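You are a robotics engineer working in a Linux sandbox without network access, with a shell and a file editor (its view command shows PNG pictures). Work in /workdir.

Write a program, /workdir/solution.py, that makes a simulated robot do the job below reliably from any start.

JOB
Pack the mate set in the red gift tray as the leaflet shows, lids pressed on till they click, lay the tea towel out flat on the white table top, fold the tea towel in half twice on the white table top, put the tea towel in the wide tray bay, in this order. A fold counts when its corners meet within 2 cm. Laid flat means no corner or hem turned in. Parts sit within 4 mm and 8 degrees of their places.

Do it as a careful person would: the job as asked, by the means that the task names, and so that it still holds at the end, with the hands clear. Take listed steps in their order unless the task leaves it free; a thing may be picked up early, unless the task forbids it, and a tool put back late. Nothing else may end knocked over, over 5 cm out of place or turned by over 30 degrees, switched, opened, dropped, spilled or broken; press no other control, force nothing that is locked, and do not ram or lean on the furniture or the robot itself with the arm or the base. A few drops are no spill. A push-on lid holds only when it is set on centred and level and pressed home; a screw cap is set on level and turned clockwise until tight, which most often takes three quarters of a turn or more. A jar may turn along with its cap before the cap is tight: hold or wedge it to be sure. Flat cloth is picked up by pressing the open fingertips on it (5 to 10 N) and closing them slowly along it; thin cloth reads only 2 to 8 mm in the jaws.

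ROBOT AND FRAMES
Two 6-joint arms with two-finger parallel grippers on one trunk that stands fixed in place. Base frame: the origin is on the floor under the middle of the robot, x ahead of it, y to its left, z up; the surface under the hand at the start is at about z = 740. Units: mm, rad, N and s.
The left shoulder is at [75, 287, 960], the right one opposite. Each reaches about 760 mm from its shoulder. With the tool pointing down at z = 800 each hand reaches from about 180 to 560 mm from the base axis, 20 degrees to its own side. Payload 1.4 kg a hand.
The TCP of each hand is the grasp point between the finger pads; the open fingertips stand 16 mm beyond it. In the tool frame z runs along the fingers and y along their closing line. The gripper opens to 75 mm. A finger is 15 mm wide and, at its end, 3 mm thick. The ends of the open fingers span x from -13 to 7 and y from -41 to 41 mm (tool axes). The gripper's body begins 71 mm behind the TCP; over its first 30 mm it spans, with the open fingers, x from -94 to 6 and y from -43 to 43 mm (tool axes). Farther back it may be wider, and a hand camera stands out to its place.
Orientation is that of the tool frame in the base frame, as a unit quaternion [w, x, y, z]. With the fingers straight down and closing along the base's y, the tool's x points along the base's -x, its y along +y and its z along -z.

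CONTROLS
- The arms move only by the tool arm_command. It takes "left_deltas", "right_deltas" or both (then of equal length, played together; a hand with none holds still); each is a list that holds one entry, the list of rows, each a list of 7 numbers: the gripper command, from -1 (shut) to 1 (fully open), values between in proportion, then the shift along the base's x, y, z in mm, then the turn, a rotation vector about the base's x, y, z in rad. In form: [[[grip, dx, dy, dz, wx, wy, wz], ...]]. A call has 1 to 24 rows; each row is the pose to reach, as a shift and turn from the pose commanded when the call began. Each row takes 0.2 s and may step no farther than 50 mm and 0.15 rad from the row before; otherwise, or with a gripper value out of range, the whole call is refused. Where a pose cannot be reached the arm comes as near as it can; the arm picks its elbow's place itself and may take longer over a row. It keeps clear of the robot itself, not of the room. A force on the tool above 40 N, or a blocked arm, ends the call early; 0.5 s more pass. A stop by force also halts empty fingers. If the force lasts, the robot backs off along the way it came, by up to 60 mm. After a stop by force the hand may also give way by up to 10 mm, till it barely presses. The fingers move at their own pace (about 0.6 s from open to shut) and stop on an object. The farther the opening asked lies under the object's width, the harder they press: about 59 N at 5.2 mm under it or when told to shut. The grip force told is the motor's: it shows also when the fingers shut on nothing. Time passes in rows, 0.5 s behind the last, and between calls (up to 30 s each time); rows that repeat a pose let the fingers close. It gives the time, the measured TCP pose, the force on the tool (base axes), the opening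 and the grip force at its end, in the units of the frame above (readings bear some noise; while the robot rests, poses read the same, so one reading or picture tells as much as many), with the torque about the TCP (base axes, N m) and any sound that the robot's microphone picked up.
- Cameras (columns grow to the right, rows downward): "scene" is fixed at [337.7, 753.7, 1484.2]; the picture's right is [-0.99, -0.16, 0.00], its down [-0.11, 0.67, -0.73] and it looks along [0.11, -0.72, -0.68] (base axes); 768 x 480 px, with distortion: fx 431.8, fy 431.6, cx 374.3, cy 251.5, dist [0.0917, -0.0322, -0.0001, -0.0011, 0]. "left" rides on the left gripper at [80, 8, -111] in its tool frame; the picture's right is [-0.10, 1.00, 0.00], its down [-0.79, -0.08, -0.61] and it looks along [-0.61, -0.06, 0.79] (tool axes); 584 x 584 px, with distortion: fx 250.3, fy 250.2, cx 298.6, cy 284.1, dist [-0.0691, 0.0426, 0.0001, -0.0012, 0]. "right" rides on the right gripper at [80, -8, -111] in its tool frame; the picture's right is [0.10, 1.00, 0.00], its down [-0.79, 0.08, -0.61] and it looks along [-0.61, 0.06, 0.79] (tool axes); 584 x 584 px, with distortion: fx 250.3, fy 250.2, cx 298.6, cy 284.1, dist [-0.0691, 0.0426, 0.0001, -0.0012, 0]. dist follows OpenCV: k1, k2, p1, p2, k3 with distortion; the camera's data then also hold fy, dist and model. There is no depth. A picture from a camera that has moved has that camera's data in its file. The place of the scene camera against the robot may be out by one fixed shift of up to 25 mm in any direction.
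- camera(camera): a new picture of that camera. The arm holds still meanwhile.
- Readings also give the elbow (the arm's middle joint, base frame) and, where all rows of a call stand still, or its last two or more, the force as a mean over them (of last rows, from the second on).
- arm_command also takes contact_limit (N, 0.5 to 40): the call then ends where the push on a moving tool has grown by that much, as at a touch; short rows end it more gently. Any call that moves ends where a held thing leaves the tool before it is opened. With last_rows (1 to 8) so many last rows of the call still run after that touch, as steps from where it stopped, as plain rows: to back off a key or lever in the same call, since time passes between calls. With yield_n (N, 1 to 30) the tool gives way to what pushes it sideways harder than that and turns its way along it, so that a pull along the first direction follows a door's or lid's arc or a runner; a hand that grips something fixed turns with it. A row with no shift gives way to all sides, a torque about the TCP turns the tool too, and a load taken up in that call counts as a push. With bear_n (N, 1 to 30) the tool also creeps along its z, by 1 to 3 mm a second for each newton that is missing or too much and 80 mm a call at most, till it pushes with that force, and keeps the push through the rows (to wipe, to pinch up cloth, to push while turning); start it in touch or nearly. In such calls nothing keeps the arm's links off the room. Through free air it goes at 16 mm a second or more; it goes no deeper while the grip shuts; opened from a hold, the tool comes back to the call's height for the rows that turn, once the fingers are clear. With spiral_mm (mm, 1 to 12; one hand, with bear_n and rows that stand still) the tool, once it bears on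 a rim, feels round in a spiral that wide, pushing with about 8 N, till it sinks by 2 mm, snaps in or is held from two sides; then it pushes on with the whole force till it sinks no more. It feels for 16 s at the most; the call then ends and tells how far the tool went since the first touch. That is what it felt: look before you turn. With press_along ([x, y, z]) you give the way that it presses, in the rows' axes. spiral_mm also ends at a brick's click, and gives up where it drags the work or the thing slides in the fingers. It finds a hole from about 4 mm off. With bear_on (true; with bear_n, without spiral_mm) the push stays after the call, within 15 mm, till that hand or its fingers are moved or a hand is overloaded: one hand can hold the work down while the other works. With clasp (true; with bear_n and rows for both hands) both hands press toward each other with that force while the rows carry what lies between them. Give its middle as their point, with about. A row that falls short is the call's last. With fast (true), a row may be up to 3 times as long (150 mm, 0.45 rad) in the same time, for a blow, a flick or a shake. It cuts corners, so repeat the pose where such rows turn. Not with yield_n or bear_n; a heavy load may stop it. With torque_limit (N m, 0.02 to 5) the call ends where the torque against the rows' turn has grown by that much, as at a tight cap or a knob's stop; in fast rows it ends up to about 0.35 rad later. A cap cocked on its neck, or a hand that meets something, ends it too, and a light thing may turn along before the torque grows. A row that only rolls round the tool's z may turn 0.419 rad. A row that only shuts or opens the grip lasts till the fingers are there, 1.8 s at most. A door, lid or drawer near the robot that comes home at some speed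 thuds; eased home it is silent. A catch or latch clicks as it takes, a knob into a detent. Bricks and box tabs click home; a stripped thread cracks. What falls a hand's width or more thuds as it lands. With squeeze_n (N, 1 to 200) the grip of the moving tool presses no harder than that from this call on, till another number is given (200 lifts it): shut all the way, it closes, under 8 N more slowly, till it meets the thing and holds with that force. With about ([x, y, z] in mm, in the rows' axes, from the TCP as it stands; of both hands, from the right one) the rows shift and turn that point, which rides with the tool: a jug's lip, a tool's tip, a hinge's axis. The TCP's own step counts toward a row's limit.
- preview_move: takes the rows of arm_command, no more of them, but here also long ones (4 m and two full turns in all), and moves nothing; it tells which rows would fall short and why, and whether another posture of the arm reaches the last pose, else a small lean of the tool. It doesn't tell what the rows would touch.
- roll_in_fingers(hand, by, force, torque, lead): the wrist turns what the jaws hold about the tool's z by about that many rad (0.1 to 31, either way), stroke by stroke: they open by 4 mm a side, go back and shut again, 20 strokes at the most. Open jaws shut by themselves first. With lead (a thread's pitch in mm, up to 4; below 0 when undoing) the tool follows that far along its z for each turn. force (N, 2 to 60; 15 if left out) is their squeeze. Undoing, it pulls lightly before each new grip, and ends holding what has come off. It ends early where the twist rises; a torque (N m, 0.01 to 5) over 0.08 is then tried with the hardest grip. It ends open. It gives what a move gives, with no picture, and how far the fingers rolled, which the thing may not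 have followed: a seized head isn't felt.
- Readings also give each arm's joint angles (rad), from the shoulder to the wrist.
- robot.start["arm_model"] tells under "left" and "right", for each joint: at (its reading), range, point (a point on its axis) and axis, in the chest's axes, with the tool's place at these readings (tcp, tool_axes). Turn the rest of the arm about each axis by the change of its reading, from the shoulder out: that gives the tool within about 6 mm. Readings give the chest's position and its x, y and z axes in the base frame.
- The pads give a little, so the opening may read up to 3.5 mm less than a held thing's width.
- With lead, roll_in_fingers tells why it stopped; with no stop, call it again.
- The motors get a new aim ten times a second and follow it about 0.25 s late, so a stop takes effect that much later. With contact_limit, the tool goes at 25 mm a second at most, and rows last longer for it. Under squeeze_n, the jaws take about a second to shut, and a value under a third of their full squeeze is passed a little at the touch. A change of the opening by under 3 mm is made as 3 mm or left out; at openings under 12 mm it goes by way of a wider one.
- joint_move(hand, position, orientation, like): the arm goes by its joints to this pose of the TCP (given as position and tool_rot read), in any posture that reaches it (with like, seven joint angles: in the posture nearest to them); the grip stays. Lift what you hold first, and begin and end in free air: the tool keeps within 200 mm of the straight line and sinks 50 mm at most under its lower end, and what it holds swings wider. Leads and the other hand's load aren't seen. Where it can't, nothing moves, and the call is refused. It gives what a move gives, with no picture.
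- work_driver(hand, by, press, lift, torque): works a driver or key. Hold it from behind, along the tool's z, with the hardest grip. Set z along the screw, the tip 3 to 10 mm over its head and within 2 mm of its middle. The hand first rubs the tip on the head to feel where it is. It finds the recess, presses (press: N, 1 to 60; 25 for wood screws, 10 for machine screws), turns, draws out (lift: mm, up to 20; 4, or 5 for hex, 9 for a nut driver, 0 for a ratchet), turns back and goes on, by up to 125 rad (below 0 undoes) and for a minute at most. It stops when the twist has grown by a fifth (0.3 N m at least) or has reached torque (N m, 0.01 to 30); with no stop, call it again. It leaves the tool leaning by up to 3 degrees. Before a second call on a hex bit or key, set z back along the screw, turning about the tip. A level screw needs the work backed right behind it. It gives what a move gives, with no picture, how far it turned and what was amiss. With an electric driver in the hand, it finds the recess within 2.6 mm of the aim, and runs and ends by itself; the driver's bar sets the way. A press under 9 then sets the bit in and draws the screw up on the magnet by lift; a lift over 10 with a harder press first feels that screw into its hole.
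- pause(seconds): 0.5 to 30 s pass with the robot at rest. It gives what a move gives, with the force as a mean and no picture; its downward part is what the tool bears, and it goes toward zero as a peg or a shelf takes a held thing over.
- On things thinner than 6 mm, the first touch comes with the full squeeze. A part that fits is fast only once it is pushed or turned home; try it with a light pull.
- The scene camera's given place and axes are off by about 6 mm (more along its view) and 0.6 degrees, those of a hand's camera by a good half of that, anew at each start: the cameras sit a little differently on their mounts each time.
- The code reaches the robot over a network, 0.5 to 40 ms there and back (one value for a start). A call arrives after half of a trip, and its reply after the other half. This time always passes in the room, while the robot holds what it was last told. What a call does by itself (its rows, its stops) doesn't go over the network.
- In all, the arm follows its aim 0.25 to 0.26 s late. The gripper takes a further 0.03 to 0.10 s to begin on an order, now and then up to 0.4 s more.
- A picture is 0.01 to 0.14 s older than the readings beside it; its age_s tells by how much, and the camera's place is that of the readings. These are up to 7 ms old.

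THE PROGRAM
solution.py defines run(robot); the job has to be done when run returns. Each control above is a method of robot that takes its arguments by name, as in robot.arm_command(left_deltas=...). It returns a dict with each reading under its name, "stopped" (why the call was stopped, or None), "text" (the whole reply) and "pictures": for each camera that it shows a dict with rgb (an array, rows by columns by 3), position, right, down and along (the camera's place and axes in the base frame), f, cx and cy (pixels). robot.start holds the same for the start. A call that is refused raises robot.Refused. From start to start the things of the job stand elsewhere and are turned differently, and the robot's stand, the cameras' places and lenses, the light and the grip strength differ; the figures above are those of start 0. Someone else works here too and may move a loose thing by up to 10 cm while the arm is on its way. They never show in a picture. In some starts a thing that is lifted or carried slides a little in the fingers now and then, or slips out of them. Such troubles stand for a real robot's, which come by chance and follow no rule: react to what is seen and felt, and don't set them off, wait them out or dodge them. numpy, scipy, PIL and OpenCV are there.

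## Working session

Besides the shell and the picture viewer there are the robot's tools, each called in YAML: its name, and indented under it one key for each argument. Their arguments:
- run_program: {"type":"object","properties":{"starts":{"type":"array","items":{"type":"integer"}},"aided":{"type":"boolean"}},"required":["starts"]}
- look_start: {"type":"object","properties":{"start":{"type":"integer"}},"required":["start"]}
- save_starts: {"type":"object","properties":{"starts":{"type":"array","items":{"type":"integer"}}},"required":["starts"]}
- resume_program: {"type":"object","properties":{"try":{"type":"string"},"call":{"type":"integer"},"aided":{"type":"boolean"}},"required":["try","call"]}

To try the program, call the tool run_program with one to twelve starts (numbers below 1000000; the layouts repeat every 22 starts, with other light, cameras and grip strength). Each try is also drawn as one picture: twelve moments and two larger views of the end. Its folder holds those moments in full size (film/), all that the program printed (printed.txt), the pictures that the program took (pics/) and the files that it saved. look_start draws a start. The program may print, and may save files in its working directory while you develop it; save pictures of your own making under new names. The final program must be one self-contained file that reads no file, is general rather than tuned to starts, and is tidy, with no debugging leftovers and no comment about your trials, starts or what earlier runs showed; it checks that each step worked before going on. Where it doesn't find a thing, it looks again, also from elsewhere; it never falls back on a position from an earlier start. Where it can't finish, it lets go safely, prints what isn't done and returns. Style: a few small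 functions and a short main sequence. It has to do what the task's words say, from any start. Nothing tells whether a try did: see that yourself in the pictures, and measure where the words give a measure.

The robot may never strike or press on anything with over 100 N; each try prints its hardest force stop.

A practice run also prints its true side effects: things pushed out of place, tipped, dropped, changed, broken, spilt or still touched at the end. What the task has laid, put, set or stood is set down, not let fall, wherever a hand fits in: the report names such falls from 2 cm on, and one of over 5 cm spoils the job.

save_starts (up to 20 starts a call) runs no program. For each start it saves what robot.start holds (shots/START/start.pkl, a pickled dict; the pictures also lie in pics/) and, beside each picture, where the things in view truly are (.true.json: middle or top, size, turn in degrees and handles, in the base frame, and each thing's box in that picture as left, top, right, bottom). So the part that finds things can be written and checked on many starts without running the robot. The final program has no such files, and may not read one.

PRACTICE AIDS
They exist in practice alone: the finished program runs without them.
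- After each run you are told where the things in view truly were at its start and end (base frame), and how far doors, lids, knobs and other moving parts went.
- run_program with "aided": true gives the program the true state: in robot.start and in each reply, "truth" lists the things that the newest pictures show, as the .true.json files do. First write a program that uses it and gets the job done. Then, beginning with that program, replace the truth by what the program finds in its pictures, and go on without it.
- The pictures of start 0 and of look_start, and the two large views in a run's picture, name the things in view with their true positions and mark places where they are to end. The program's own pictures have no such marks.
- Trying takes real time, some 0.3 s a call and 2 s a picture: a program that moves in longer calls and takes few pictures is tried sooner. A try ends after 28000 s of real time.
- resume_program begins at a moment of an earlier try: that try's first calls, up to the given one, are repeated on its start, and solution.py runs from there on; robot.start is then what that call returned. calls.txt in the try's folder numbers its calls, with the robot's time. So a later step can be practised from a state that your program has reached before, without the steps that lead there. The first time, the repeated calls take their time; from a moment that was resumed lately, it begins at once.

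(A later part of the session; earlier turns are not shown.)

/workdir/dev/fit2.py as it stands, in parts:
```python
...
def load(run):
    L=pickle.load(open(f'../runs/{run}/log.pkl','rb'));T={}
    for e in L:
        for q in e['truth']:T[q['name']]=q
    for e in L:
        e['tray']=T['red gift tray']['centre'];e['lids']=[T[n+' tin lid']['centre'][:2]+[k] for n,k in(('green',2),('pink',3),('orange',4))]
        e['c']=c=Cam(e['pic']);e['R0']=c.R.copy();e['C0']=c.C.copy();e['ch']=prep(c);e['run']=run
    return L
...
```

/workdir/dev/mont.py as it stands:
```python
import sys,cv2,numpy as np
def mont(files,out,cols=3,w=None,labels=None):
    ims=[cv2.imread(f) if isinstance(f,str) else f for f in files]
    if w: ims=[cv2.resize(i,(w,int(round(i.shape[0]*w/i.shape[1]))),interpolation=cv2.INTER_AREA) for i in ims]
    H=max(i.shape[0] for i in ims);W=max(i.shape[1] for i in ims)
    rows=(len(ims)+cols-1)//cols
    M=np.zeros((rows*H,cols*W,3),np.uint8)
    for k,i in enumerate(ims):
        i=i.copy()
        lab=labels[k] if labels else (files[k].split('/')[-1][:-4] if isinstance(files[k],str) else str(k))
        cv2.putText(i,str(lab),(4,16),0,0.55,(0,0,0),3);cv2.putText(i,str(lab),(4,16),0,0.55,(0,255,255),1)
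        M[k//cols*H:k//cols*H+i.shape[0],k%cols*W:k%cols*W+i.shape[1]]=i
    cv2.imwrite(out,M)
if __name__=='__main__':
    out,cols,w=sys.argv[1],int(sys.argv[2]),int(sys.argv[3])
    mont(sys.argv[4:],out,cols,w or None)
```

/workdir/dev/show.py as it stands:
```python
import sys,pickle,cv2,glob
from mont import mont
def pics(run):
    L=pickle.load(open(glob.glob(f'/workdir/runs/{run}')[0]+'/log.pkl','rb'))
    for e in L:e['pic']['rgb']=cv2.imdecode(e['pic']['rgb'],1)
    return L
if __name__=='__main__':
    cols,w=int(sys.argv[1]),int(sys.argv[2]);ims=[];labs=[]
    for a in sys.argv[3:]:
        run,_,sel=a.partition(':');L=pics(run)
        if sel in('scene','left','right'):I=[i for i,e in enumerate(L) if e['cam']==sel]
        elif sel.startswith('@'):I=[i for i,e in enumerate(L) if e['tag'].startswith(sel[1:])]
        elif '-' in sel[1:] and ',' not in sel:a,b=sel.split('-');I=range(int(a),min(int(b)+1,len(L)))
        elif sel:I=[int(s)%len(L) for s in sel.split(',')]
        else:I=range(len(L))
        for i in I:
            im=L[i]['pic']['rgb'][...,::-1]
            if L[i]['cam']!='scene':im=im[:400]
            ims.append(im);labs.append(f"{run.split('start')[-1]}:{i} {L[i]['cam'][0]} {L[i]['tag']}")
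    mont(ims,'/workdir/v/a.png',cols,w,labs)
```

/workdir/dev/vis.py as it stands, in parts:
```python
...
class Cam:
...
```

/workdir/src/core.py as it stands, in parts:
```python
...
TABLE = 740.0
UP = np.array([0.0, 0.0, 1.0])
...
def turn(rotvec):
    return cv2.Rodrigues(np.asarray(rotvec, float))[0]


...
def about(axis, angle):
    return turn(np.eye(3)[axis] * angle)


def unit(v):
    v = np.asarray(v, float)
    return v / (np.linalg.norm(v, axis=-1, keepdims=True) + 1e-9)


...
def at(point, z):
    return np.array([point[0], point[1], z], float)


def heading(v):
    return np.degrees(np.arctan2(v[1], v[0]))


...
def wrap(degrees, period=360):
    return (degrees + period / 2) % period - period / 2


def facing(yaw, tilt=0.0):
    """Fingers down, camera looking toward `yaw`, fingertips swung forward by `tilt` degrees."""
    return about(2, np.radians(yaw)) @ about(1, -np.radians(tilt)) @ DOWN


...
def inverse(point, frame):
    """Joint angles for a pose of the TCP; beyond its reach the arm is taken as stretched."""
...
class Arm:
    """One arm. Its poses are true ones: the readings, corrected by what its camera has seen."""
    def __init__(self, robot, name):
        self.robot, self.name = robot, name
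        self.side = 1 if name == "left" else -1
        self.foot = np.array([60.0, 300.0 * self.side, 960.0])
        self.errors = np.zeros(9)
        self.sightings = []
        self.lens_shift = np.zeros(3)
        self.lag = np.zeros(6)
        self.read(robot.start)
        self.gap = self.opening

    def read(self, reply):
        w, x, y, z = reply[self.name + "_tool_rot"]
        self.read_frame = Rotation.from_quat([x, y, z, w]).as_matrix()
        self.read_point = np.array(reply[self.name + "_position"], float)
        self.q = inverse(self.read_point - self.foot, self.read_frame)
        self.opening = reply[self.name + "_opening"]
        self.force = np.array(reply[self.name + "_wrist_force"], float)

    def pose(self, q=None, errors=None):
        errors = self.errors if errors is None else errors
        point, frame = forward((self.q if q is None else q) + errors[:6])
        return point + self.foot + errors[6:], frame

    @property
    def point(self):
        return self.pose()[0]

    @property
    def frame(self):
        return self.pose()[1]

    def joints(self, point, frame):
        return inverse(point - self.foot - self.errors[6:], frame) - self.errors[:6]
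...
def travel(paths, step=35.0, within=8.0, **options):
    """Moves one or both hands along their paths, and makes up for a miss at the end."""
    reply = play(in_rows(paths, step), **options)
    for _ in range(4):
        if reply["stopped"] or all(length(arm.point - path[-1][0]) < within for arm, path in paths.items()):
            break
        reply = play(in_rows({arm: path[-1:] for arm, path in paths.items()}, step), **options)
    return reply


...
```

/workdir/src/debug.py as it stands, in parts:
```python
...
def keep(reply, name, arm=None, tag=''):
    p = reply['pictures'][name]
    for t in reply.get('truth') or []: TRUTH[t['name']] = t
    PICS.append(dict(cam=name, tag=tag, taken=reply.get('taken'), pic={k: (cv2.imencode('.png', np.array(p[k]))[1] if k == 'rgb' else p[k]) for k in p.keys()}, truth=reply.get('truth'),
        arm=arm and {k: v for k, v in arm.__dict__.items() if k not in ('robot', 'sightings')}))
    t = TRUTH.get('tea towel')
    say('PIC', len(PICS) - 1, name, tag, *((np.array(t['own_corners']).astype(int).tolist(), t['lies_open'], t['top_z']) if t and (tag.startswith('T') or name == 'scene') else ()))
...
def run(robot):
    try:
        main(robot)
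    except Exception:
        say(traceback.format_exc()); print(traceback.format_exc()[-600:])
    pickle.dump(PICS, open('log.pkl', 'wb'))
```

View /workdir/start0/pics/000_right.png

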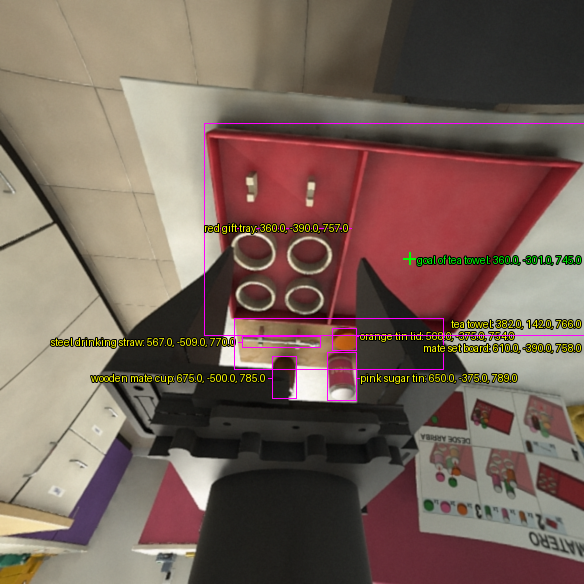

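View /workdir/start0/pics/000_scene.png

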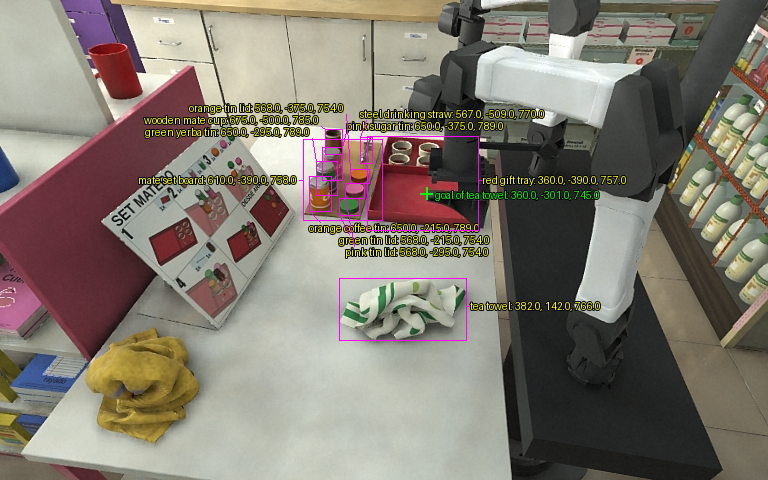

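```bash
cd /workdir/dev && cat > fing.py <<'E'
from vis import *
import pickle
np.set_printoptions(precision=2,suppress=True)
ims=[]
for h in('left','right'):
    M=[];
    for s in range(40):
        st=pickle.load(open(f'../shots/{s}/start.pkl','rb'));p=st['pictures'][h]
        if s==0:print({k:v for k,v in p.items() if k!='rgb'})
        M.append(np.array(p['rgb']).astype(np.float32))
    m=np.mean(M,0)
    c=np.clip((m[230:380,160:430,::-1]/255)**.6*255,0,255).astype(np.uint8)
    ims.append(cv2.resize(c,None,fx=3,fy=3,interpolation=cv2.INTER_CUBIC))
    c=np.clip((M[1][230:380,160:430,::-1]/255)**.5*255,0,255).astype(np.uint8)
    ims.append(cv2.resize(c,None,fx=3,fy=3,interpolation=cv2.INTER_CUBIC))
mont(ims,'../v/a.png',2)
from show import pics
for e in pics('006_start0'):
    if e['arm']:
        a=e['arm'];c=Cam(e['pic']);print(e['cam'],a['read_frame'].T@(c.C-a['read_point']),(a['read_frame'].T@c.R).ravel().round(3).tolist())
E
python3 fing.py
```

```text
{'position': array([ 174.6,  109.1, 1130.9]), 'right': array([ 0.1 ,  0.99, -0.01]), 'down': array([ 0.79, -0.07,  0.61]), 'along': array([ 0.61, -0.07, -0.79]), 'f': 250.3, 'cx': 298.6, 'cy': 284.1, 'fy': 250.2, 'dist': array([-0.07,  0.04,  0.  , -0.  ,  0.  ]), 'model': 'radial', 'age_s': 0.031}
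{'position': array([ 167.6, -493.2, 1084.4]), 'right': array([-0.09,  1.  , -0.01]), 'down': array([0.79, 0.08, 0.61]), 'along': array([ 0.61,  0.05, -0.79]), 'f': 250.3, 'cx': 298.6, 'cy': 284.1, 'fy': 250.2, 'dist': array([-0.07,  0.04,  0.  , -0.  ,  0.  ]), 'model': 'radial', 'age_s': 0.021}
right [  79.55   -7.22 -110.49] [0.098, -0.788, -0.608, 0.995, 0.077, 0.06, -0.001, -0.611, 0.792]
left [  78.96    7.85 -111.55] [-0.098, -0.788, -0.609, 0.995, -0.078, -0.059, -0.001, -0.611, 0.791]
left [  78.97    7.19 -111.37] [-0.097, -0.788, -0.608, 0.995, -0.078, -0.059, -0.001, -0.611, 0.792]
left [  79.11    7.07 -111.41] [-0.097, -0.787, -0.61, 0.995, -0.078, -0.059, -0.001, -0.613, 0.79]
left [  79.3     7.97 -111.2 ] [-0.097, -0.788, -0.608, 0.995, -0.078, -0.058, -0.002, -0.611, 0.791]
right [  79.96   -8.62 -110.34] [0.097, -0.786, -0.61, 0.995, 0.075, 0.061, -0.002, -0.613, 0.79]
right [  80.12   -8.54 -110.05] [0.097, -0.786, -0.611, 0.995, 0.076, 0.06, -0.001, -0.614, 0.789]
right [  79.91   -7.76 -110.68] [0.097, -0.786, -0.61, 0.995, 0.076, 0.06, -0.001, -0.613, 0.79]
right [  79.91   -8.04 -110.35] [0.099, -0.786, -0.61, 0.995, 0.078, 0.062, -0.001, -0.614, 0.79]
right [  79.58   -7.95 -110.67] [0.098, -0.787, -0.609, 0.995, 0.076, 0.062, -0.002, -0.612, 0.791]
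right [  79.94   -8.03 -110.63] [0.096, -0.787, -0.61, 0.995, 0.075, 0.06, -0.002, -0.613, 0.79]
left [  79.1     7.98 -111.21] [-0.099, -0.787, -0.609, 0.995, -0.079, -0.059, -0.002, -0.612, 0.791]
```

View /workdir/v/a.png

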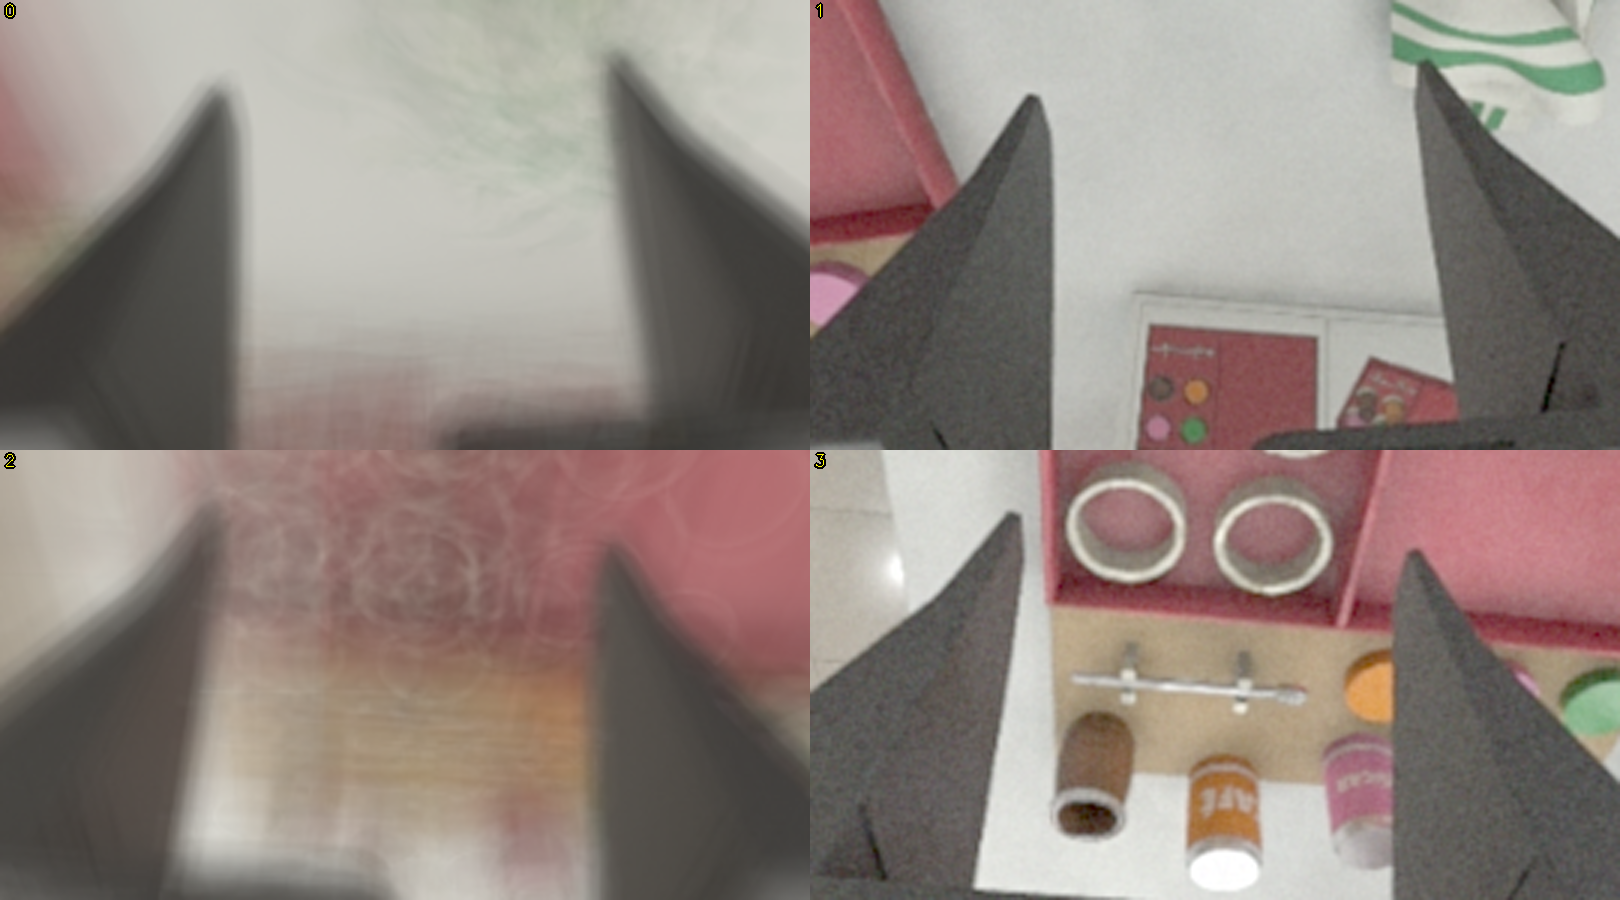

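```bash
cd /workdir && python3 - <<'E'
s=open('src/core.py').read()
s=s.replace('''        self.errors = np.zeros(9)
        self.sightings = []
        self.lens_shift = np.zeros(3)
        self.lag = np.zeros(6)
        self.read(robot.start)
        self.gap = self.opening

    def read(self, reply):
        w, x, y, z = reply[self.name + "_tool_rot"]
        self.read_frame = Rotation.from_quat([x, y, z, w]).as_matrix()
        self.read_point = np.array(reply[self.name + "_position"], float)
        self.q = inverse(self.read_point - self.foot, self.read_frame)
''','''        self.errors = np.zeros(12)  # joint offsets, shift of the foot, turn of the camera
        self.lens_shift = np.zeros(3)
        self.white = np.ones(3)
        self.lag = np.zeros(6)
        self.read(robot.start)
        self.gap = self.opening
        self.mount = joined(undone(self.pose()), camera_pose(robot.start["pictures"][name]))

    def read(self, reply):
        w, x, y, z = reply[self.name + "_tool_rot"]
        self.q = inverse(reply[self.name + "_position"] - self.foot, Rotation.from_quat([x, y, z, w]).as_matrix())
''')
s=s.replace("errors[6:]","errors[6:9]")
s=s.replace('''    @property
    def point(self):''','''    def eye(self, q=None, errors=None):
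        """The true pose of the hand's camera."""
        errors = self.errors if errors is None else errors
        return joined(self.pose(q, errors), (self.mount[0] + self.lens_shift, self.mount[1] @ turn(errors[9:])))

    @property
    def point(self):''')
s=s.replace('''def facing(''','''def placed(pose, points):
    """Points of a thing's own frame, for the thing at this pose. A pose is a point and a frame."""
    return pose[0] + np.asarray(points, float) @ pose[1].T


def joined(first, second):
    return placed(first, second[0]), first[1] @ second[1]


def undone(pose):
    return -pose[0] @ pose[1], pose[1].T


def camera_pose(picture):
    left, _, right = np.linalg.svd(np.transpose([picture["right"], picture["down"], picture["along"]]))
    return np.array(picture["position"], float), left @ right


def facing(''')
open('src/core.py','w').write(s)
E
cat > src/vision.py <<'E'


# ---------------------------------------------------------------- pictures

FINGER_INSIDE = np.array([[-13.0, 0, 8], [-30, 0, -50]])
FINGER_OUTSIDE = np.array([[4.0, 3, 15], [6, 11, -2], [10, 26, -30]])


def finger_edges(side, opening):
    """The inner and the outer edge of a finger as the camera sees them, in the tool's frame."""
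    return [(edge + [0, opening / 2, 0]) * [1, side, 1] for edge in (FINGER_INSIDE, FINGER_OUTSIDE)]


class View:
    """A picture of a hand's camera. Its layers hold the logarithms of the colours, white being neutral."""

    def __init__(self, arm):
        reply = arm.robot.camera(camera=arm.name)
        picture = reply["pictures"][arm.name]
        point, frame = joined(camera_pose(picture), undone(arm.mount))
        arm.q = inverse(point - arm.foot, frame)
        keep(reply, arm.name, arm)  #D
        self.arm, self.q, self.eye, self.hand = arm, arm.q, arm.eye(), arm.pose()
        self.lens = np.array([[picture["f"], 0, picture["cx"]], [0, picture["fy"], picture["cy"]], [0, 0, 1]])
        self.distortion = np.array(picture["dist"], float)
        self.rgb = cv2.GaussianBlur(np.array(picture["rgb"], np.float32), (0, 0), 0.8)
        self.r, self.g, self.b = np.moveaxis(np.log((self.rgb + 6) / arm.white).astype(np.float32), 2, 0)
        self.free = self.beside_hand()

    def beside_hand(self):
        """Mask of the pixels that the hand does not cover."""
        covered = np.zeros(self.r.shape, np.uint8)
        for side in (1, -1):
            inside, outside = finger_edges(side, self.arm.opening)
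            root = [outside[-1] + (outside[-1] - outside[-2]) * 1.2, inside[-1] + [0, 0, -20]]
            shape = self.project(placed(self.hand, np.vstack([inside[::-1], outside, root])))
            cv2.fillPoly(covered, [np.int32(shape)], 1)
        covered = cv2.dilate(covered, np.ones((7, 7)))
        covered[366:, 90:500] = covered[430:] = 1
        return np.pad(1 - covered[3:-3, 3:-3], 3)

    def project(self, points):
        local = placed(undone(self.eye), points)
        flat = local[..., :2] / np.maximum(local[..., 2:], 1.0)
        square = np.minimum((flat ** 2).sum(-1, keepdims=True), 4)
        k1, k2, p1, p2, _ = self.distortion
        bent = flat * (1 + k1 * square + k2 * square ** 2 + 2 * (flat @ [[p2], [p1]])) + square * [p2, p1]
        return bent * self.lens.diagonal()[:2] + self.lens[:2, 2]

    def ground(self, pixels, z=TABLE):
        """The points at height z that these pixels show."""
        flat = cv2.undistortPoints(np.array(pixels, float).reshape(-1, 1, 2), self.lens, self.distortion)[:, 0]
        rays = np.c_[flat, np.ones(len(flat))] @ self.eye[1].T
        return self.eye[0] + rays * (z - self.eye[0][2]) / np.minimum(rays[:, 2:], -0.05)

    def shows(self, points):
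        return sample(self.free, self.project(points), 0) > 0


def sample(layer, pixels, order=1):
    return map_coordinates(layer, [pixels[..., 1], pixels[..., 0]], order=order)


def line(start, end, count):
    return np.linspace(start, end, count, dtype=float)


def circle(centre, radius, start=0, end=350, count=36):
    angles = np.radians(np.linspace(start, end, count))
    return centre + radius * np.c_[np.cos(angles), np.sin(angles), 0 * angles]


def find_edge(view, points, layer, reach):
    """Looks across a curve for the step at which the layer rises toward the curve's left."""
    pixels = view.project(points)
    normals = unit(np.gradient(pixels, axis=0)[:, ::-1] * [1, -1])
    offsets = np.arange(-reach - 1.5, reach + 1.51, 0.5)
    across = pixels[:, None] + normals[:, None] * offsets[:, None]
    values, free = sample(layer, across), sample(view.free, across, 0)
    rise = (values[:, 4:] - values[:, :-4]) * free[:, 4:] * free[:, :-4]
    best = rise[:, 1:-1].argmax(1) + 1
    before, peak, after = (rise[np.arange(len(best)), best + k] for k in (-1, 0, 1))
    offset = offsets[best + 2] + np.clip((after - before) / (4 * (2 * peak - before - after) + 1e-9), -0.5, 0.5)
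    good = (peak > 0.1) & (peak >= np.maximum(before, after)) & (before * after != 0) & view.shows(points)
    return pixels + normals * offset[:, None], normals * good[:, None]


def fit(views, outline, guess, spread, reaches=(8, 4, 2)):
    """Moves a thing's pose until its outline lies on the edges in the pictures.

    `outline(view, eye)` gives curves in the thing's own frame, each with the layer to look in.
    `spread` tells how far the pose may be from the guess: three shifts in mm and three turns in degrees.
    Returns the pose and the share of the outline that was found."""
    def pose_for(x):
        return joined(guess, ((x * spread)[:3], turn(np.radians(x * spread)[3:])))

    def misses(x):
        pose = pose_for(x)
        return np.concatenate([((view.project(placed(pose, points)) - pixels) * normals).sum(1)
                               for view, points, pixels, normals in found] + [2 * x])

    x = np.zeros(6)
    for reach in reaches:
        pose, found = pose_for(x), []
        for view in views:
            curves = outline(view, placed(undone(pose), view.eye[0]))
            edges = [(points, *find_edge(view, placed(pose, points), layer, reach)) for points, layer in curves]
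            found.append((view, *map(np.vstack, zip(*edges))))
        x = least_squares(misses, x, loss="soft_l1", f_scale=max(0.4, reach / 8), max_nfev=12).x
    hit = np.concatenate([normals.any(1) for *_, normals in found]) & (np.abs(misses(x)[:-6]) < 1.2)
    shown = sum(view.shows(placed(pose, points)).sum() for view, points, *_ in found)
    FITS.append((found, hit))  #D
    return pose_for(x), hit.sum() / max(shown, len(hit) / 3)


def largest_patch(mask):
    count, labels, stats, _ = cv2.connectedComponentsWithStats(np.uint8(mask), connectivity=4)
    return labels == 1 + stats[1:, 4].argmax() if count > 1 else labels > 0


def pixels_of(mask):
    return np.argwhere(mask)[:, ::-1]
E
cat > dev/off.py <<'E'
"""offline harness: load src parts, rebuild Views from logs"""
import sys,pickle,cv2,glob,types,numpy as np
from mont import mont
np.set_printoptions(precision=1,suppress=True,linewidth=200)
def load(*parts):
    m=types.ModuleType('S');m.FITS=[];m.keep=m.note=lambda *a,**k:None;m.say=lambda *a:None
    for p in parts:exec(compile(open(f'/workdir/src/{p}.py').read(),p+'.py','exec'),m.__dict__)
    return m
class Rob:
    def __init__(s,start):s.start=start;s.pic=None
    def camera(s,camera):return dict(pictures={camera:s.pic})
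def start(n):return pickle.load(open(f'/workdir/shots/{n}/start.pkl','rb'))
def view(S,arm,pic):
    arm.robot.pic=pic;return S.View(arm)
def log(run):
    L=pickle.load(open(glob.glob(f'/workdir/runs/{run}')[0]+'/log.pkl','rb'))
    for e in L:
        if e['pic']['rgb'].ndim<3:e['pic']['rgb']=cv2.imdecode(e['pic']['rgb'],1)
    return L
def replay(S,e):
    arm=S.Arm.__new__(S.Arm);arm.__dict__.update(e['arm']);arm.robot=Rob(None);v=view(S,arm,e['pic']);v.raw=e['pic']['rgb'];return v
def canvas(v,sc=2,gamma=.75):
    im=getattr(v,'raw',v.rgb);im=(np.clip(im/255.,0,1)**gamma*255).astype(np.uint8)
    return cv2.resize(im[...,::-1],None,fx=sc,fy=sc,interpolation=cv2.INTER_CUBIC)
def dots(im,uv,sc=2,col=(0,255,255),r=1):
    for u in (np.reshape(uv,(-1,2))+.5)*sc-.5:
        if abs(u).max()<5000:cv2.circle(im,(int(u[0]*16),int(u[1]*16)),int(16*r),col,-1,cv2.LINE_AA,4)
    return im
def drawfit(S,v,pose,sc=2,im=None,k=-1):
    im=canvas(v,sc) if im is None else im;found,hit=S.FITS[k];i=0
    for w,P,px,n in found:
        h=hit[i:i+len(P)];i+=len(P)
        if w is v:uv=v.project(S.placed(pose,P));dots(im,uv[h],sc,(0,255,0));dots(im,uv[~h],sc,(255,0,255))
    return im
def crop(im,uv,r,sc=2):
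    u,w=(np.array(uv)*sc).astype(int);r=int(r*sc);return cv2.getRectSubPix(im,(2*r,2*r),(float(u),float(w)))
def th(e,n):return next((t for t in e['truth'] or [] if t['name']==n),None)
E
cd dev && cat > fing.py <<'E'
from off import *
S=load('core','vision')
V=[]
for s in range(40):
    st=start(s)
    for h in('left','right'):
        a=S.Arm(Rob(st),h);v=view(S,a,st['pictures'][h]);v.free[:]=1;v.raw=st['pictures'][h]['rgb'];v.shift=np.zeros(3);V.append(v)
# initial geometry from the mean picture
v=V[0]
def onplane(uv,ax,val):
    P=S.placed(S.undone(v.hand),v.ground(uv));C=v.arm.mount[0];d=P-C;return C+d*((val-C[ax])/d[:,ax])[:,None]
print(onplane([[233,259],[239.3,273],[239.3,363]],1,-37.5),onplane([[365,248],[363.3,260],[376,363]],1,37.5))
print(onplane([[231,260],[213,283],[160,333]],0,6),onplane([[367,248],[381.6,271.6],[430,308]],0,6))
I=onplane([[239.3,273],[239.3,350]],1,-37.5)*[1,-1,1]-[0,37.5,0];O=onplane([[231,260],[213,283],[170,324]],0,6)*[1,-1,1]-[0,37.5,0]
def outline(view,eye):
    out=[];lay=-np.maximum(view.r,view.g)
    for side in(1,-1):
        i,o=S.finger_edges(side,view.arm.opening)
        out+=[(S.line(*i[::-1],12)[::-side],lay),(S.line(o[0],o[1],10)[1:-1][::-side],lay),(S.line(o[1],o[2],8)[1:][::-side],lay)]
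    return out
for it in range(6):
    S.FINGER_INSIDE,S.FINGER_OUTSIDE=I,O;obs=[];Q=[]
    for v in V:
        v.pose,q=S.fit([v],outline,v.hand,[4,4,4,0,0,0],(8,4,2));v.shift=S.placed(S.undone(v.hand),v.pose[0]);obs.append(S.FITS[-1]);Q.append(q)
    sh=np.array([v.shift for v in V]);m=sh.mean(0)
    def f(x):
        S.FINGER_INSIDE=I+x[:6].reshape(2,3)*[1,0,1];S.FINGER_OUTSIDE=O+x[6:].reshape(3,3)*[0,1,1];r=[]
        for v,(found,hit) in zip(V,obs):
            _,P,px,n=found[0];P=np.vstack([c[0] for c in outline(v,0)])
            r.append(((v.project(S.placed(v.hand,P+v.shift-m))-px)*n).sum(1))
        return np.r_[np.concatenate(r),x*2]
    r=S.least_squares(f,np.zeros(15),loss='soft_l1',f_scale=.5,max_nfev=5);f(r.x);I,O=S.FINGER_INSIDE,S.FINGER_OUTSIDE
    print(m,sh.std(0),np.percentile(Q,[0,10,50]).round(2).tolist(),I.tolist(),O.round(1).tolist(),np.median(abs(r.fun)))
mont([drawfit(S,v,v.pose,3,k=k-80)[690:1140,480:1290] for k,v in list(enumerate(V))[:4]],'../v/a.png',2)
E
python3 fing.py
```

```text
[[  6.  -37.5  12.1]
 [ -6.5 -37.5  15.7]
 [-38.9 -37.5 -27.3]] [[  8.3  37.5   7.9]
 [ -0.7  37.5   9.9]
 [-36.8  37.5 -34.1]]
[[  6.  -38.5  11.2]
 [  6.  -43.4 -10.1]
 [  6.  -57.4 -42.6]] [[  6.   39.6  11.7]
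 [  6.   41.6 -11.9]
 [  6.   53.9 -39.2]]
[ 1.3 -0.4 -1.3] [3.  1.9 3.5] [0.41, 0.81, 0.91] [[-5.347886826749706, -7.105427357601002e-15, 15.704236016760863], [-31.96526074307951, 0.0, -21.40149128669844]] [[6.0, 3.0, 11.6], [6.0, 7.0, -11.2], [6.0, 17.8, -37.0]] 0.5544750424450502
[ 0.  -0.3  0.2] [2.9 1.9 3.9] [0.41, 0.91, 0.98] [[-5.176776567311981, -7.105427357601002e-15, 15.691197997827928], [-31.990125691622215, 0.0, -21.263949657891185]] [[6.0, 2.9, 11.8], [6.0, 7.0, -11.1], [6.0, 17.9, -36.8]] 0.47916565674798267
[ 0.  -0.3  0.1] [2.8 1.9 4.1] [0.31, 0.91, 0.98] [[-5.1119486216745385, -7.105427357601002e-15, 15.734408692198707], [-31.961046454552626, 0.0, -21.179373883480626]] [[6.0, 3.0, 12.0], [6.0, 7.1, -11.0], [6.0, 17.9, -36.6]] 0.47780408733198987
[-0.  -0.3  0.1] [2.8 1.9 4.1] [0.31, 0.91, 0.98] [[-5.067899196592996, -7.105427357601002e-15, 15.792491321884839], [-31.915631144997423, 0.0, -21.108883073339225]] [[6.0, 2.9, 12.1], [6.0, 7.1, -11.0], [6.0, 17.8, -36.5]] 0.4776587026774944
[-0.  -0.3  0.1] [2.8 1.9 4.1] [0.31, 0.91, 0.98] [[-5.013735785587348, -7.105427357601002e-15, 15.84343645320893], [-31.874344957148562, 0.0, -21.03467385297713]] [[6.0, 2.9, 12.3], [6.0, 7.0, -11.0], [6.0, 17.8, -36.4]] 0.4775180820732664
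[-0.  -0.3  0. ] [2.8 1.9 4.1] [0.37, 0.91, 0.98] [[-4.9409266814449095, -7.105427357601002e-15, 15.87988823867137], [-31.825422350624294, 0.0, -20.96800302346317]] [[6.0, 2.9, 12.4], [6.0, 7.0, -11.0], [6.0, 17.7, -36.3]] 0.47156938126831355
```

View /workdir/v/a.png

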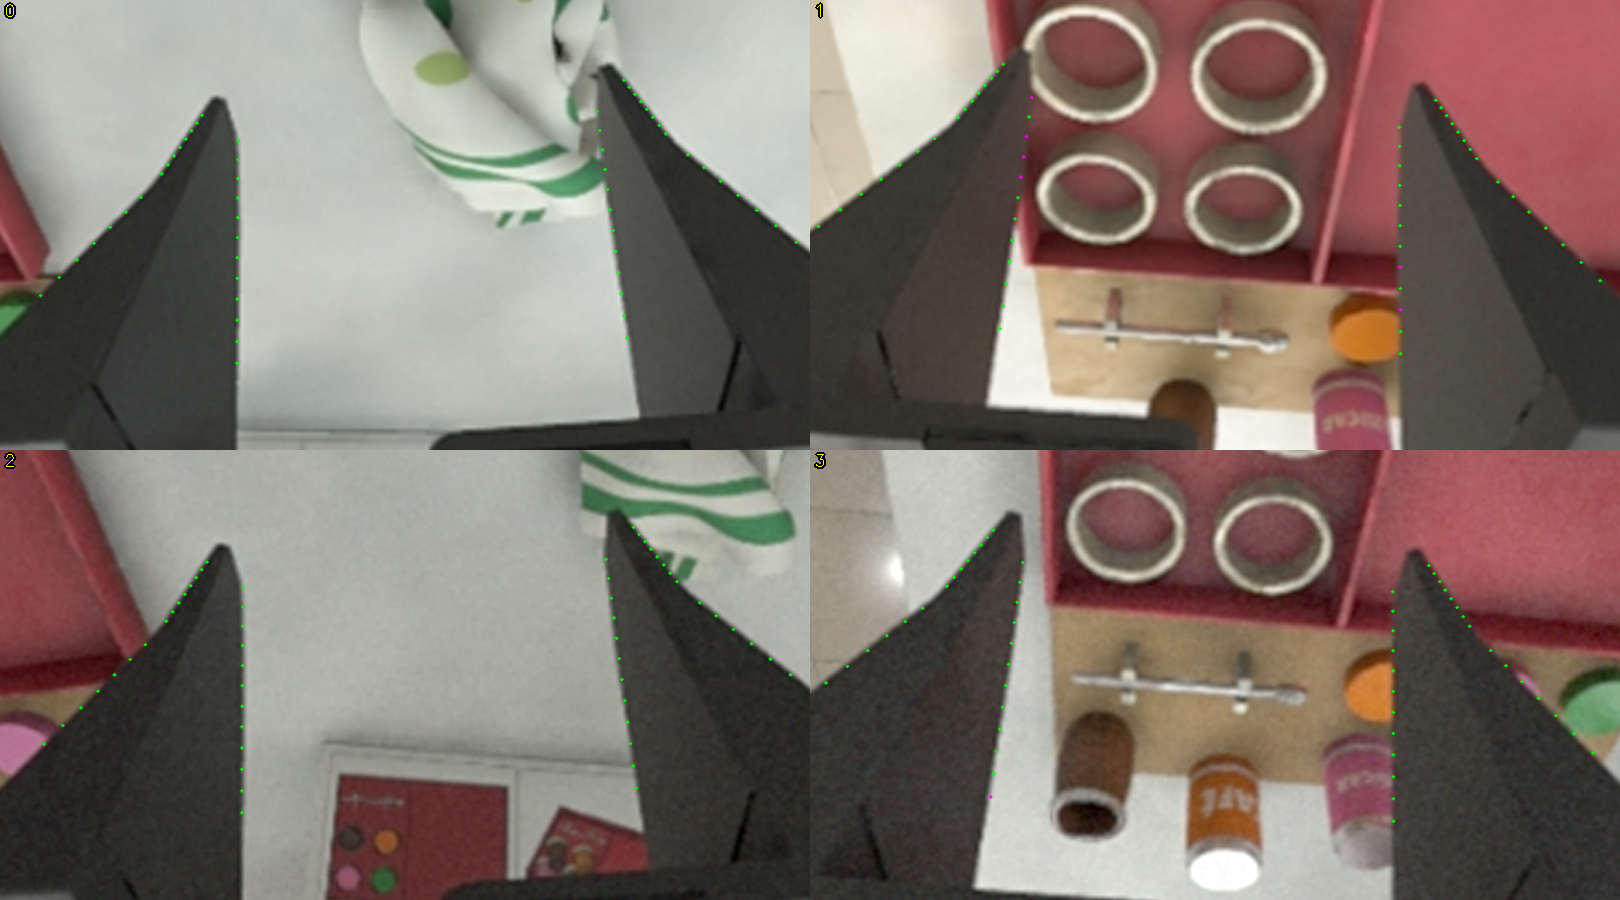

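```bash
cd /workdir && python3 - <<'E'
s=open('src/vision.py').read()
s=s.replace('''FINGER_INSIDE = np.array([[-13.0, 0, 8], [-30, 0, -50]])
FINGER_OUTSIDE = np.array([[4.0, 3, 15], [6, 11, -2], [10, 26, -30]])''','''FINGER_INSIDE = np.array([[-5.0, 0, 15.8], [-31.8, 0, -21]])
FINGER_OUTSIDE = np.array([[6.0, 2.9, 12.4], [6, 7, -11], [6, 17.7, -36.3]])''')
s=s.replace('''        self.rgb = cv2.GaussianBlur(np.array(picture["rgb"], np.float32), (0, 0), 0.8)
        self.r, self.g, self.b = np.moveaxis(np.log((self.rgb + 6) / arm.white).astype(np.float32), 2, 0)
''','''        self.rgb = cv2.GaussianBlur(np.array(picture["rgb"], np.float32), (0, 0), 0.8) / np.float32(arm.white)
        self.r, self.g, self.b = np.moveaxis(np.log(self.rgb + 0.02), 2, 0)
''')
open('src/vision.py','w').write(s)
s=open('src/core.py').read()
s=s.replace("self.white = np.ones(3)","self.white = np.full(3, 190.0)")
open('src/core.py','w').write(s)
s=open('dev/off.py').read()
s=s.replace("getattr(v,'raw',v.rgb)","getattr(v,'raw',v.rgb*190)")
open('dev/off.py','w').write(s)
s=open('dev/fing.py').read()
s=s.replace("lay=-np.maximum(view.r,view.g)","lay=-2*view.rgb[...,0]").replace("[4,4,4,0,0,0]","[4,4,4,.5,.5,.5]").replace("v.project(S.placed(v.hand,P+v.shift-m))","v.project(S.placed(v.pose,P-m))").replace("range(6)","range(4)").replace("print(onp","(onp")
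open('dev/fing.py','w').write(s)
E
cd dev; python3 fing.py
```

```text
[ 1.8 -0.4  0.1] [3.  2.  3.5] [0.46, 0.87, 0.96] [[-6.161260703647388, -7.105427357601002e-15, 15.62618517172328], [-30.858658217733876, 0.0, -19.75314006100813]] [[6.0, 3.2, 11.4], [6.0, 7.5, -10.6], [6.0, 18.6, -35.3]] 0.5400480314696632
[-0.1 -0.3 -0. ] [2.9 1.9 3.8] [0.41, 0.87, 0.96] [[-6.106223898974773, -7.105427357601002e-15, 15.698631746954025], [-30.94748556165633, 0.0, -19.502701675806723]] [[6.0, 3.3, 11.6], [6.0, 7.5, -10.5], [6.0, 18.2, -35.3]] 0.47188017597442306
[-0.1 -0.3 -0.1] [2.9 1.9 3.8] [0.39, 0.89, 0.96] [[-6.034732399587641, -7.105427357601002e-15, 15.730569808223457], [-31.10277392290068, 0.0, -19.231029247167765]] [[6.0, 3.4, 11.8], [6.0, 7.4, -10.6], [6.0, 17.9, -35.2]] 0.46967055264878466
[-0.1 -0.3  0. ] [2.9 1.9 4.1] [0.41, 0.89, 0.96] [[-5.925481775219602, -7.105427357601002e-15, 15.745918912348648], [-31.173065696681924, 0.0, -19.047629135513876]] [[6.0, 3.4, 12.0], [6.0, 7.4, -10.7], [6.0, 17.7, -35.1]] 0.4776363849906429
```

```bash
cd /workdir/dev && python3 - <<'E'
s=open('fing.py').read()
s=s.replace("*[1,0,1]","*[1,1,1]").replace("*[0,1,1]","*[1,1,1]").replace("x*2]","x*.5]").replace("max_nfev=5","max_nfev=12")
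s+='''
R=r.fun[:-15].reshape(40,2,-1);print(np.median(R,0).round(1));print(np.median(abs(R-np.median(R,0))))
print(sh[0::2].mean(0),sh[1::2].mean(0))
'''
open('fing.py','w').write(s)
E
python3 fing.py
```

```text
[ 1.8 -0.4  0.1] [3.  2.  3.5] [0.46, 0.87, 0.96] [[-0.621383994408351, -1.15042814196149, 15.808420584213577], [-34.14308638252148, 0.5520926593551714, -20.66918035204445]] [[6.6, -9.4, 65.5], [7.4, 6.8, -12.7], [8.3, -1.7, 6.8]] 0.4491505837287546
[-0.7 -0.4 -0.2] [2.6 1.8 3.9] [0.3, 0.42, 0.5] [[0.7589414088894224, -1.3137897340176756, 16.004809557604215], [-33.21521863448848, 0.36871363620595454, -18.949778349966458]] [[6.0, -9.8, 65.6], [6.6, 7.8, -15.7], [7.8, -3.1, 7.4]] 0.184350599950133
[-0.  -0.4  0.3] [2.4 1.8 3.7] [0.11, 0.44, 0.53] [[1.081650077954169, -1.2944803058609846, 16.266818245518287], [-32.41256538110885, 0.17440423915797706, -18.681339596276498]] [[7.1, -10.4, 65.8], [6.8, 11.5, -33.7], [7.7, -2.6, 7.8]] 0.17306201814076783
[ 0.2 -0.4  0.4] [2.4 1.8 4.3] [0.26, 0.46, 0.54] [[1.6793503497381836, -1.3182536142198396, 16.376014948706334], [-31.314762110950742, -0.04510076089130663, -18.519508093842475]] [[7.2, -10.4, 66.4], [8.0, 12.3, -40.1], [6.4, -1.4, 8.7]] 0.21579459254699598
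[[-0.5  0.2  0.7  0.8  1.   1.1  1.1  0.9  0.7  0.6  0.4  0.2  0.  -1.1 -0.6  0.   0.   0.   0.   0.  -0.6  1.3  0.   0.   0.   0.   0.  -1.  -0.8 -0.6 -0.5 -0.3 -0.1 -0.1 -0.2 -0.4 -0.5 -1.2  0.
   0.   0.   0.   0.   1.   0.3 -0.2  0.4  0.   0.   0.   0.   0.  -0.  -0.7]
 [ 0.   0.   0.7  0.8  1.   1.   1.1  0.8  0.7  0.6  0.5  0.3  0.  -1.1 -0.7 -0.1  0.   0.   0.   0.   0.1  0.4  0.   0.   0.   0.   0.  -1.1 -0.9 -0.7 -0.6 -0.4 -0.2 -0.2 -0.3 -0.4 -0.6 -1.2  0.
   0.   0.   0.   0.   1.   0.3 -0.4  1.8  0.   0.   0.   0.   0.   0.  -1.3]]
0.0692214540102315
[ 0.3 -0.2  0. ] [ 0.1 -0.6  0.7]
```

```bash
cd /workdir && python3 - <<'E'
s=open('src/vision.py').read()
s=s.replace('''FINGER_INSIDE = np.array([[-5.0, 0, 15.8], [-31.8, 0, -21]])
FINGER_OUTSIDE = np.array([[6.0, 2.9, 12.4], [6, 7, -11], [6, 17.7, -36.3]])''','''FINGER_INSIDE = np.array([[-6.0, 0, 15.7], [-31, 0, -19.3]])
FINGER_OUTSIDE = np.array([[6.0, 3.4, 11.9], [6, 7.4, -10.6], [6, 17.8, -35.2]])''')
s=s.replace("Its layers hold the logarithms of the colours, white being neutral.","The table is about 1 in `rgb`; r, g and b are the logarithms.")
open('src/vision.py','w').write(s)
E
cat > src/tray.py <<'E'


# ---------------------------------------------------------------- the tray, and the arms' errors

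TRAY_HALF = np.array([150.0, 212.5, 0.0])
TRAY_CORNERS = TRAY_HALF * [[1, 1, 0], [-1, 1, 0], [-1, -1, 0], [1, -1, 0]]
TRAY_FLOOR, TRAY_RIM, RING_TOP, CLIP_TOP = 5.0, 33.0, 26.5, 33.4
RINGS = {"green": (93.9, -82.6), "pink": (93.9, -166.7), "orange": (3.7, -82.6), "cup": (3.7, -166.7)}
CLIPS = [(-90.6, -90.8), (-90.6, -165.8)]
BAY = np.array([0.0, 89.0, TRAY_FLOOR])


def tray_red(view):
    return (view.r - view.g > 0.55) & (view.g - view.b < 0.22) & (view.g - view.b > -0.4) & (view.free > 0)


def tray_sides(eye, layer):
    """The tray's silhouette: the foot of the sides that face the eye, the rim of the others."""
    curves = []
    for start, end in zip(TRAY_CORNERS, np.roll(TRAY_CORNERS, -1, 0)):
        middle = (start + end) / 2
        height = 1 if (eye - middle) @ middle > 0 else TRAY_RIM
        curves.append((line(start, end, 42)[1:-1] + height * UP, layer))
    return curves


def tray_outline(view, eye):
    bright = view.rgb[..., 1] * 1.5
    curves = tray_sides(eye, view.r - view.g)
    for ring in RINGS.values():
        curves += [(circle(at(ring, RING_TOP), 33.3), bright), (circle(at(ring, RING_TOP), 28.4)[::-1], bright)]
    for clip in CLIPS:
        for side in (1, -1):
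            for start, end in (([15.8, -1.5], [15.8, 1.5]), ([12, 4.2], [9, 4.2]), ([9, -4.2], [12, -4.2])):
                curves.append((at(clip, CLIP_TOP) + side * line(at(start, 0), at(end, 0), 2), bright))
    return curves


def find_tray(view, spread):
    """The tray's pose from one picture that shows most of it, or None."""
    red = largest_patch(cv2.morphologyEx(np.uint8(tray_red(view)), cv2.MORPH_OPEN, np.ones((3, 3))))
    if red.sum() < 3000:
        return None
    hull = cv2.convexHull(np.int32(pixels_of(red)))
    filled = cv2.blur(cv2.fillPoly(np.zeros(red.shape, np.float32), [hull], 1), (3, 3))
    middle, size, angle = cv2.minAreaRect(np.float32(view.ground(hull, TABLE + 20)[:, :2]))
    guess = at(middle, TABLE), about(2, np.radians(wrap(angle, 90)))
    guess, _ = fit([view], lambda _, eye: tray_sides(eye, filled), guess, [60, 60, spread[2], *spread[3:5], 10], (60, 30, 12))
    pose, share = fit([view], tray_outline, guess, spread, (8, 5, 3, 2))
    return pose if share > 0.4 else None


def finger_outline(view, _):
    dark, curves = -2 * view.rgb[..., 0], []
    for side in (1, -1):
        inside, outside = finger_edges(side, view.arm.opening)
        for points in (line(*inside[::-1], 12), line(*outside[:2], 10)[1:-1], line(*outside[1:], 8)[1:]):
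            curves.append((points[::-side], dark))
    return curves


def calibrate_camera(arm, views):
    """Finds the camera's place from where it sees the fingers, and its white from the table."""
    shifts, whites = [], []
    for view in views:
        free, view.free = view.free, np.ones_like(view.free)
        pose, share = fit([view], finger_outline, view.hand, [4, 4, 4, 0.5, 0.5, 0.5], (10, 4, 2))
        view.free = free
        shifts += [placed(undone(view.hand), pose[0])] * int(1 + 10 * share ** 4)
        pale = view.rgb[(view.rgb.max(2) < 1.22 * view.rgb.min(2)) & (free > 0) & (view.rgb.max(2) < 1.3)]
        whites.append(pale[pale[:, 1] > np.percentile(pale[:, 1], 50)])
    arm.lens_shift = arm.lens_shift - np.median(shifts, 0)
    arm.white = arm.white * np.median(np.vstack(whites), 0)


def calibrate_arm(arm, sightings, tray):
    """Finds the arm's errors, and the tray's pose unless given, from (joint angles, tray as the camera saw it)."""
    spread = np.r_[np.radians([1, 1, 1, 3, 3, 3]), 10, 10, 10, np.radians([0.4] * 3)]

    def tray_for(x):
        return tray or (at(x[12:14] * 300, TABLE), about(2, x[14] / 10))

    def misses(x):
        return np.concatenate([(placed(joined(arm.eye(q, x[:12] * spread), seen), TRAY_CORNERS)
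                                - placed(tray_for(x), TRAY_CORNERS)).ravel() / 3 for q, seen in sightings] + [x / 2])

    solution = least_squares(misses, np.zeros(15), loss="soft_l1", f_scale=0.7)
    arm.errors = solution.x[:12] * spread
    return tray_for(solution.x), 3 * np.abs(solution.fun[:-15]).reshape(len(sightings), -1).max(1)
E
cd dev && cat > t1.py <<'E'
from off import *
import time
S=load('core','vision','tray');ims=[];labs=[]
from scipy.spatial.transform import Rotation as Rot
for run in('005_start3','005_start6','005_start17'):
    L=log(run);st=start(int(run.split('start')[1]))
    for h in('right','left'):
        a=S.Arm(Rob(st),h);E=[e for e in L if e['cam']==h];V=[]
        for e in E:a.opening=e['st'][h+'_opening'];V.append(view(S,a,e['pic']))
        S.calibrate_camera(a,V[:4]);print(run,h,a.lens_shift,a.white)
        sg=[];txt=''
        for i,e in enumerate(E):
            v=view(S,a,e['pic']);t=time.time();p=S.find_tray(v,[30,30,30,5,5,5]);found,hit=S.FITS[-1]
            txt+=f" {i}:{'ok' if p else '--'}{hit.sum()}"
            if p:sg.append((v.q,S.joined(S.undone(v.eye),p)))
            if not p and len(ims)<12 and h=='right':ims.append(canvas(v,1)[:430]);labs.append(f'{run} {i}')
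        print(txt,'%.2f'%(time.time()-t))
        if h=='right':tray=None
        tray,res=S.calibrate_arm(a,sg,tray);print('  ',tray[0],S.heading(tray[1][:,0]).round(1),np.degrees(a.errors[:6]),a.errors[6:9],np.degrees(a.errors[9:]),res)
mont(ims,'../v/a.png',4,400,labs)
E
python3 t1.py
```

```text
005_start3 right [ 5.4  1.1 -6.9] [169.5 163.4 150.5]
 0:ok372 1:ok352 2:--43 3:ok328 4:--62 5:--96 6:--21 7:ok63 8:--34 9:--55 10:--33 11:--82 12:ok233 13:--8 14:--19 15:ok176 16:--43 17:--73 18:ok94 19:--41 20:--33 21:ok300 22:ok323 23:--99 24:--163 25:--173 26:ok184 27:--31 0.08
   [ 318.  -353.2  740. ] 8.5 [ 9.7  1.7 -3.5  4.5 -1.1 -3.6] [-0.3  0.3 -8. ] [-1.2 -1.4  3.7] [  14.3    4.6    4.3  116.     7.2 3280.2   16.4    8.1    4.4   11.9]
005_start3 left [-1.7  0.   2.4] [184.  180.5 167.6]
 0:--14 1:ok275 2:ok175 3:--66 4:ok310 5:--108 6:ok268 7:ok346 8:ok185 9:--35 10:--19 11:--32 12:ok372 13:--184 0.08
   [ 318.  -353.2  740. ] 8.5 [ 9.5  1.3  0.5 -2.  -2.5  3.2] [-95.    1.3  11.9] [ 0.8 -0.1  0.1] [1.8 1.5 1.1 6.3 3.  4.9 0.8]
005_start6 right [-2.5  1.9  6.3] [190.5 188.5 169.5]
 0:ok395 1:--19 2:ok144 3:ok299 4:--0 5:--0 6:--17 7:--74 8:ok261 9:--29 10:--27 11:--64 12:ok218 13:--75 14:--134 15:--15 16:ok181 17:ok296 18:ok360 19:ok367 20:ok369 21:--27 22:ok196 23:ok317 24:ok176 25:ok177 26:ok234 27:ok133 0.09
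   [ 323.3 -278.   740. ] 9.5 [10.9  2.7  0.  -2.7  1.3  4.5] [-0.3  0.3 14.9] [-0.4  0.   0.7] [   9.1   90.9   11.7    9.2  413.7    5.5    9.1    9.6    6.4    6.7   10.1   12.5 2775.3 2789.8    6.8   13. ]
005_start6 left [-1.2 -0.2  3.6] [191.9 186.3 167. ]
 0:ok180 1:ok255 2:--38 3:--36 4:--16 5:ok314 6:--314 7:--43 8:--46 9:ok294 10:--93 11:--80 12:ok389 13:--38 0.07
   [ 323.3 -278.   740. ] 9.5 [ 9.7  2.   2.7 -4.2 -1.4 -1.7] [-96.3  25.2  26.1] [ 0.   0.4 -0.4] [5.8 3.5 2.1 3.8 7.7]
005_start17 right [-2.2  2.9  1.2] [161.4 156.  143.8]
 0:ok366 1:ok253 2:--0 3:--128 4:--80 5:--76 6:--52 7:ok343 8:ok312 9:ok178 10:--77 11:--79 12:ok318 13:--33 14:--40 15:--40 16:--24 17:--21 18:ok351 19:--23 20:--30 21:--34 22:--30 23:--76 24:--23 25:--23 26:ok73 27:--91 0.08
   [ 327.7 -384.   740. ] -0.2 [ 0.1  0.2 -0.  -3.5  1.7 -0.2] [-0.3  0.3  5. ] [-0.2 -0.  -0. ] [ 4.4  1.4  4.9  3.5  3.   3.   5.  26.8]
005_start17 left [-4.6 -3.5 -0.4] [176.5 175.2 164. ]
 0:ok110 1:ok165 2:--87 3:ok130 4:ok340 5:ok309 6:--80 7:ok325 8:ok320 9:ok219 10:ok311 11:ok215 12:--55 13:--44 0.09
   [ 327.7 -384.   740. ] -0.2 [ 0.3  1.6  2.4 -2.8 -0.5  4.1] [19.6 11.6 19.5] [-0.3 -0.2 -0.3] [ 6.7  6.8 15.6  3.9  5.2  3.4  4.8  3.4  5.7  8.4]
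```

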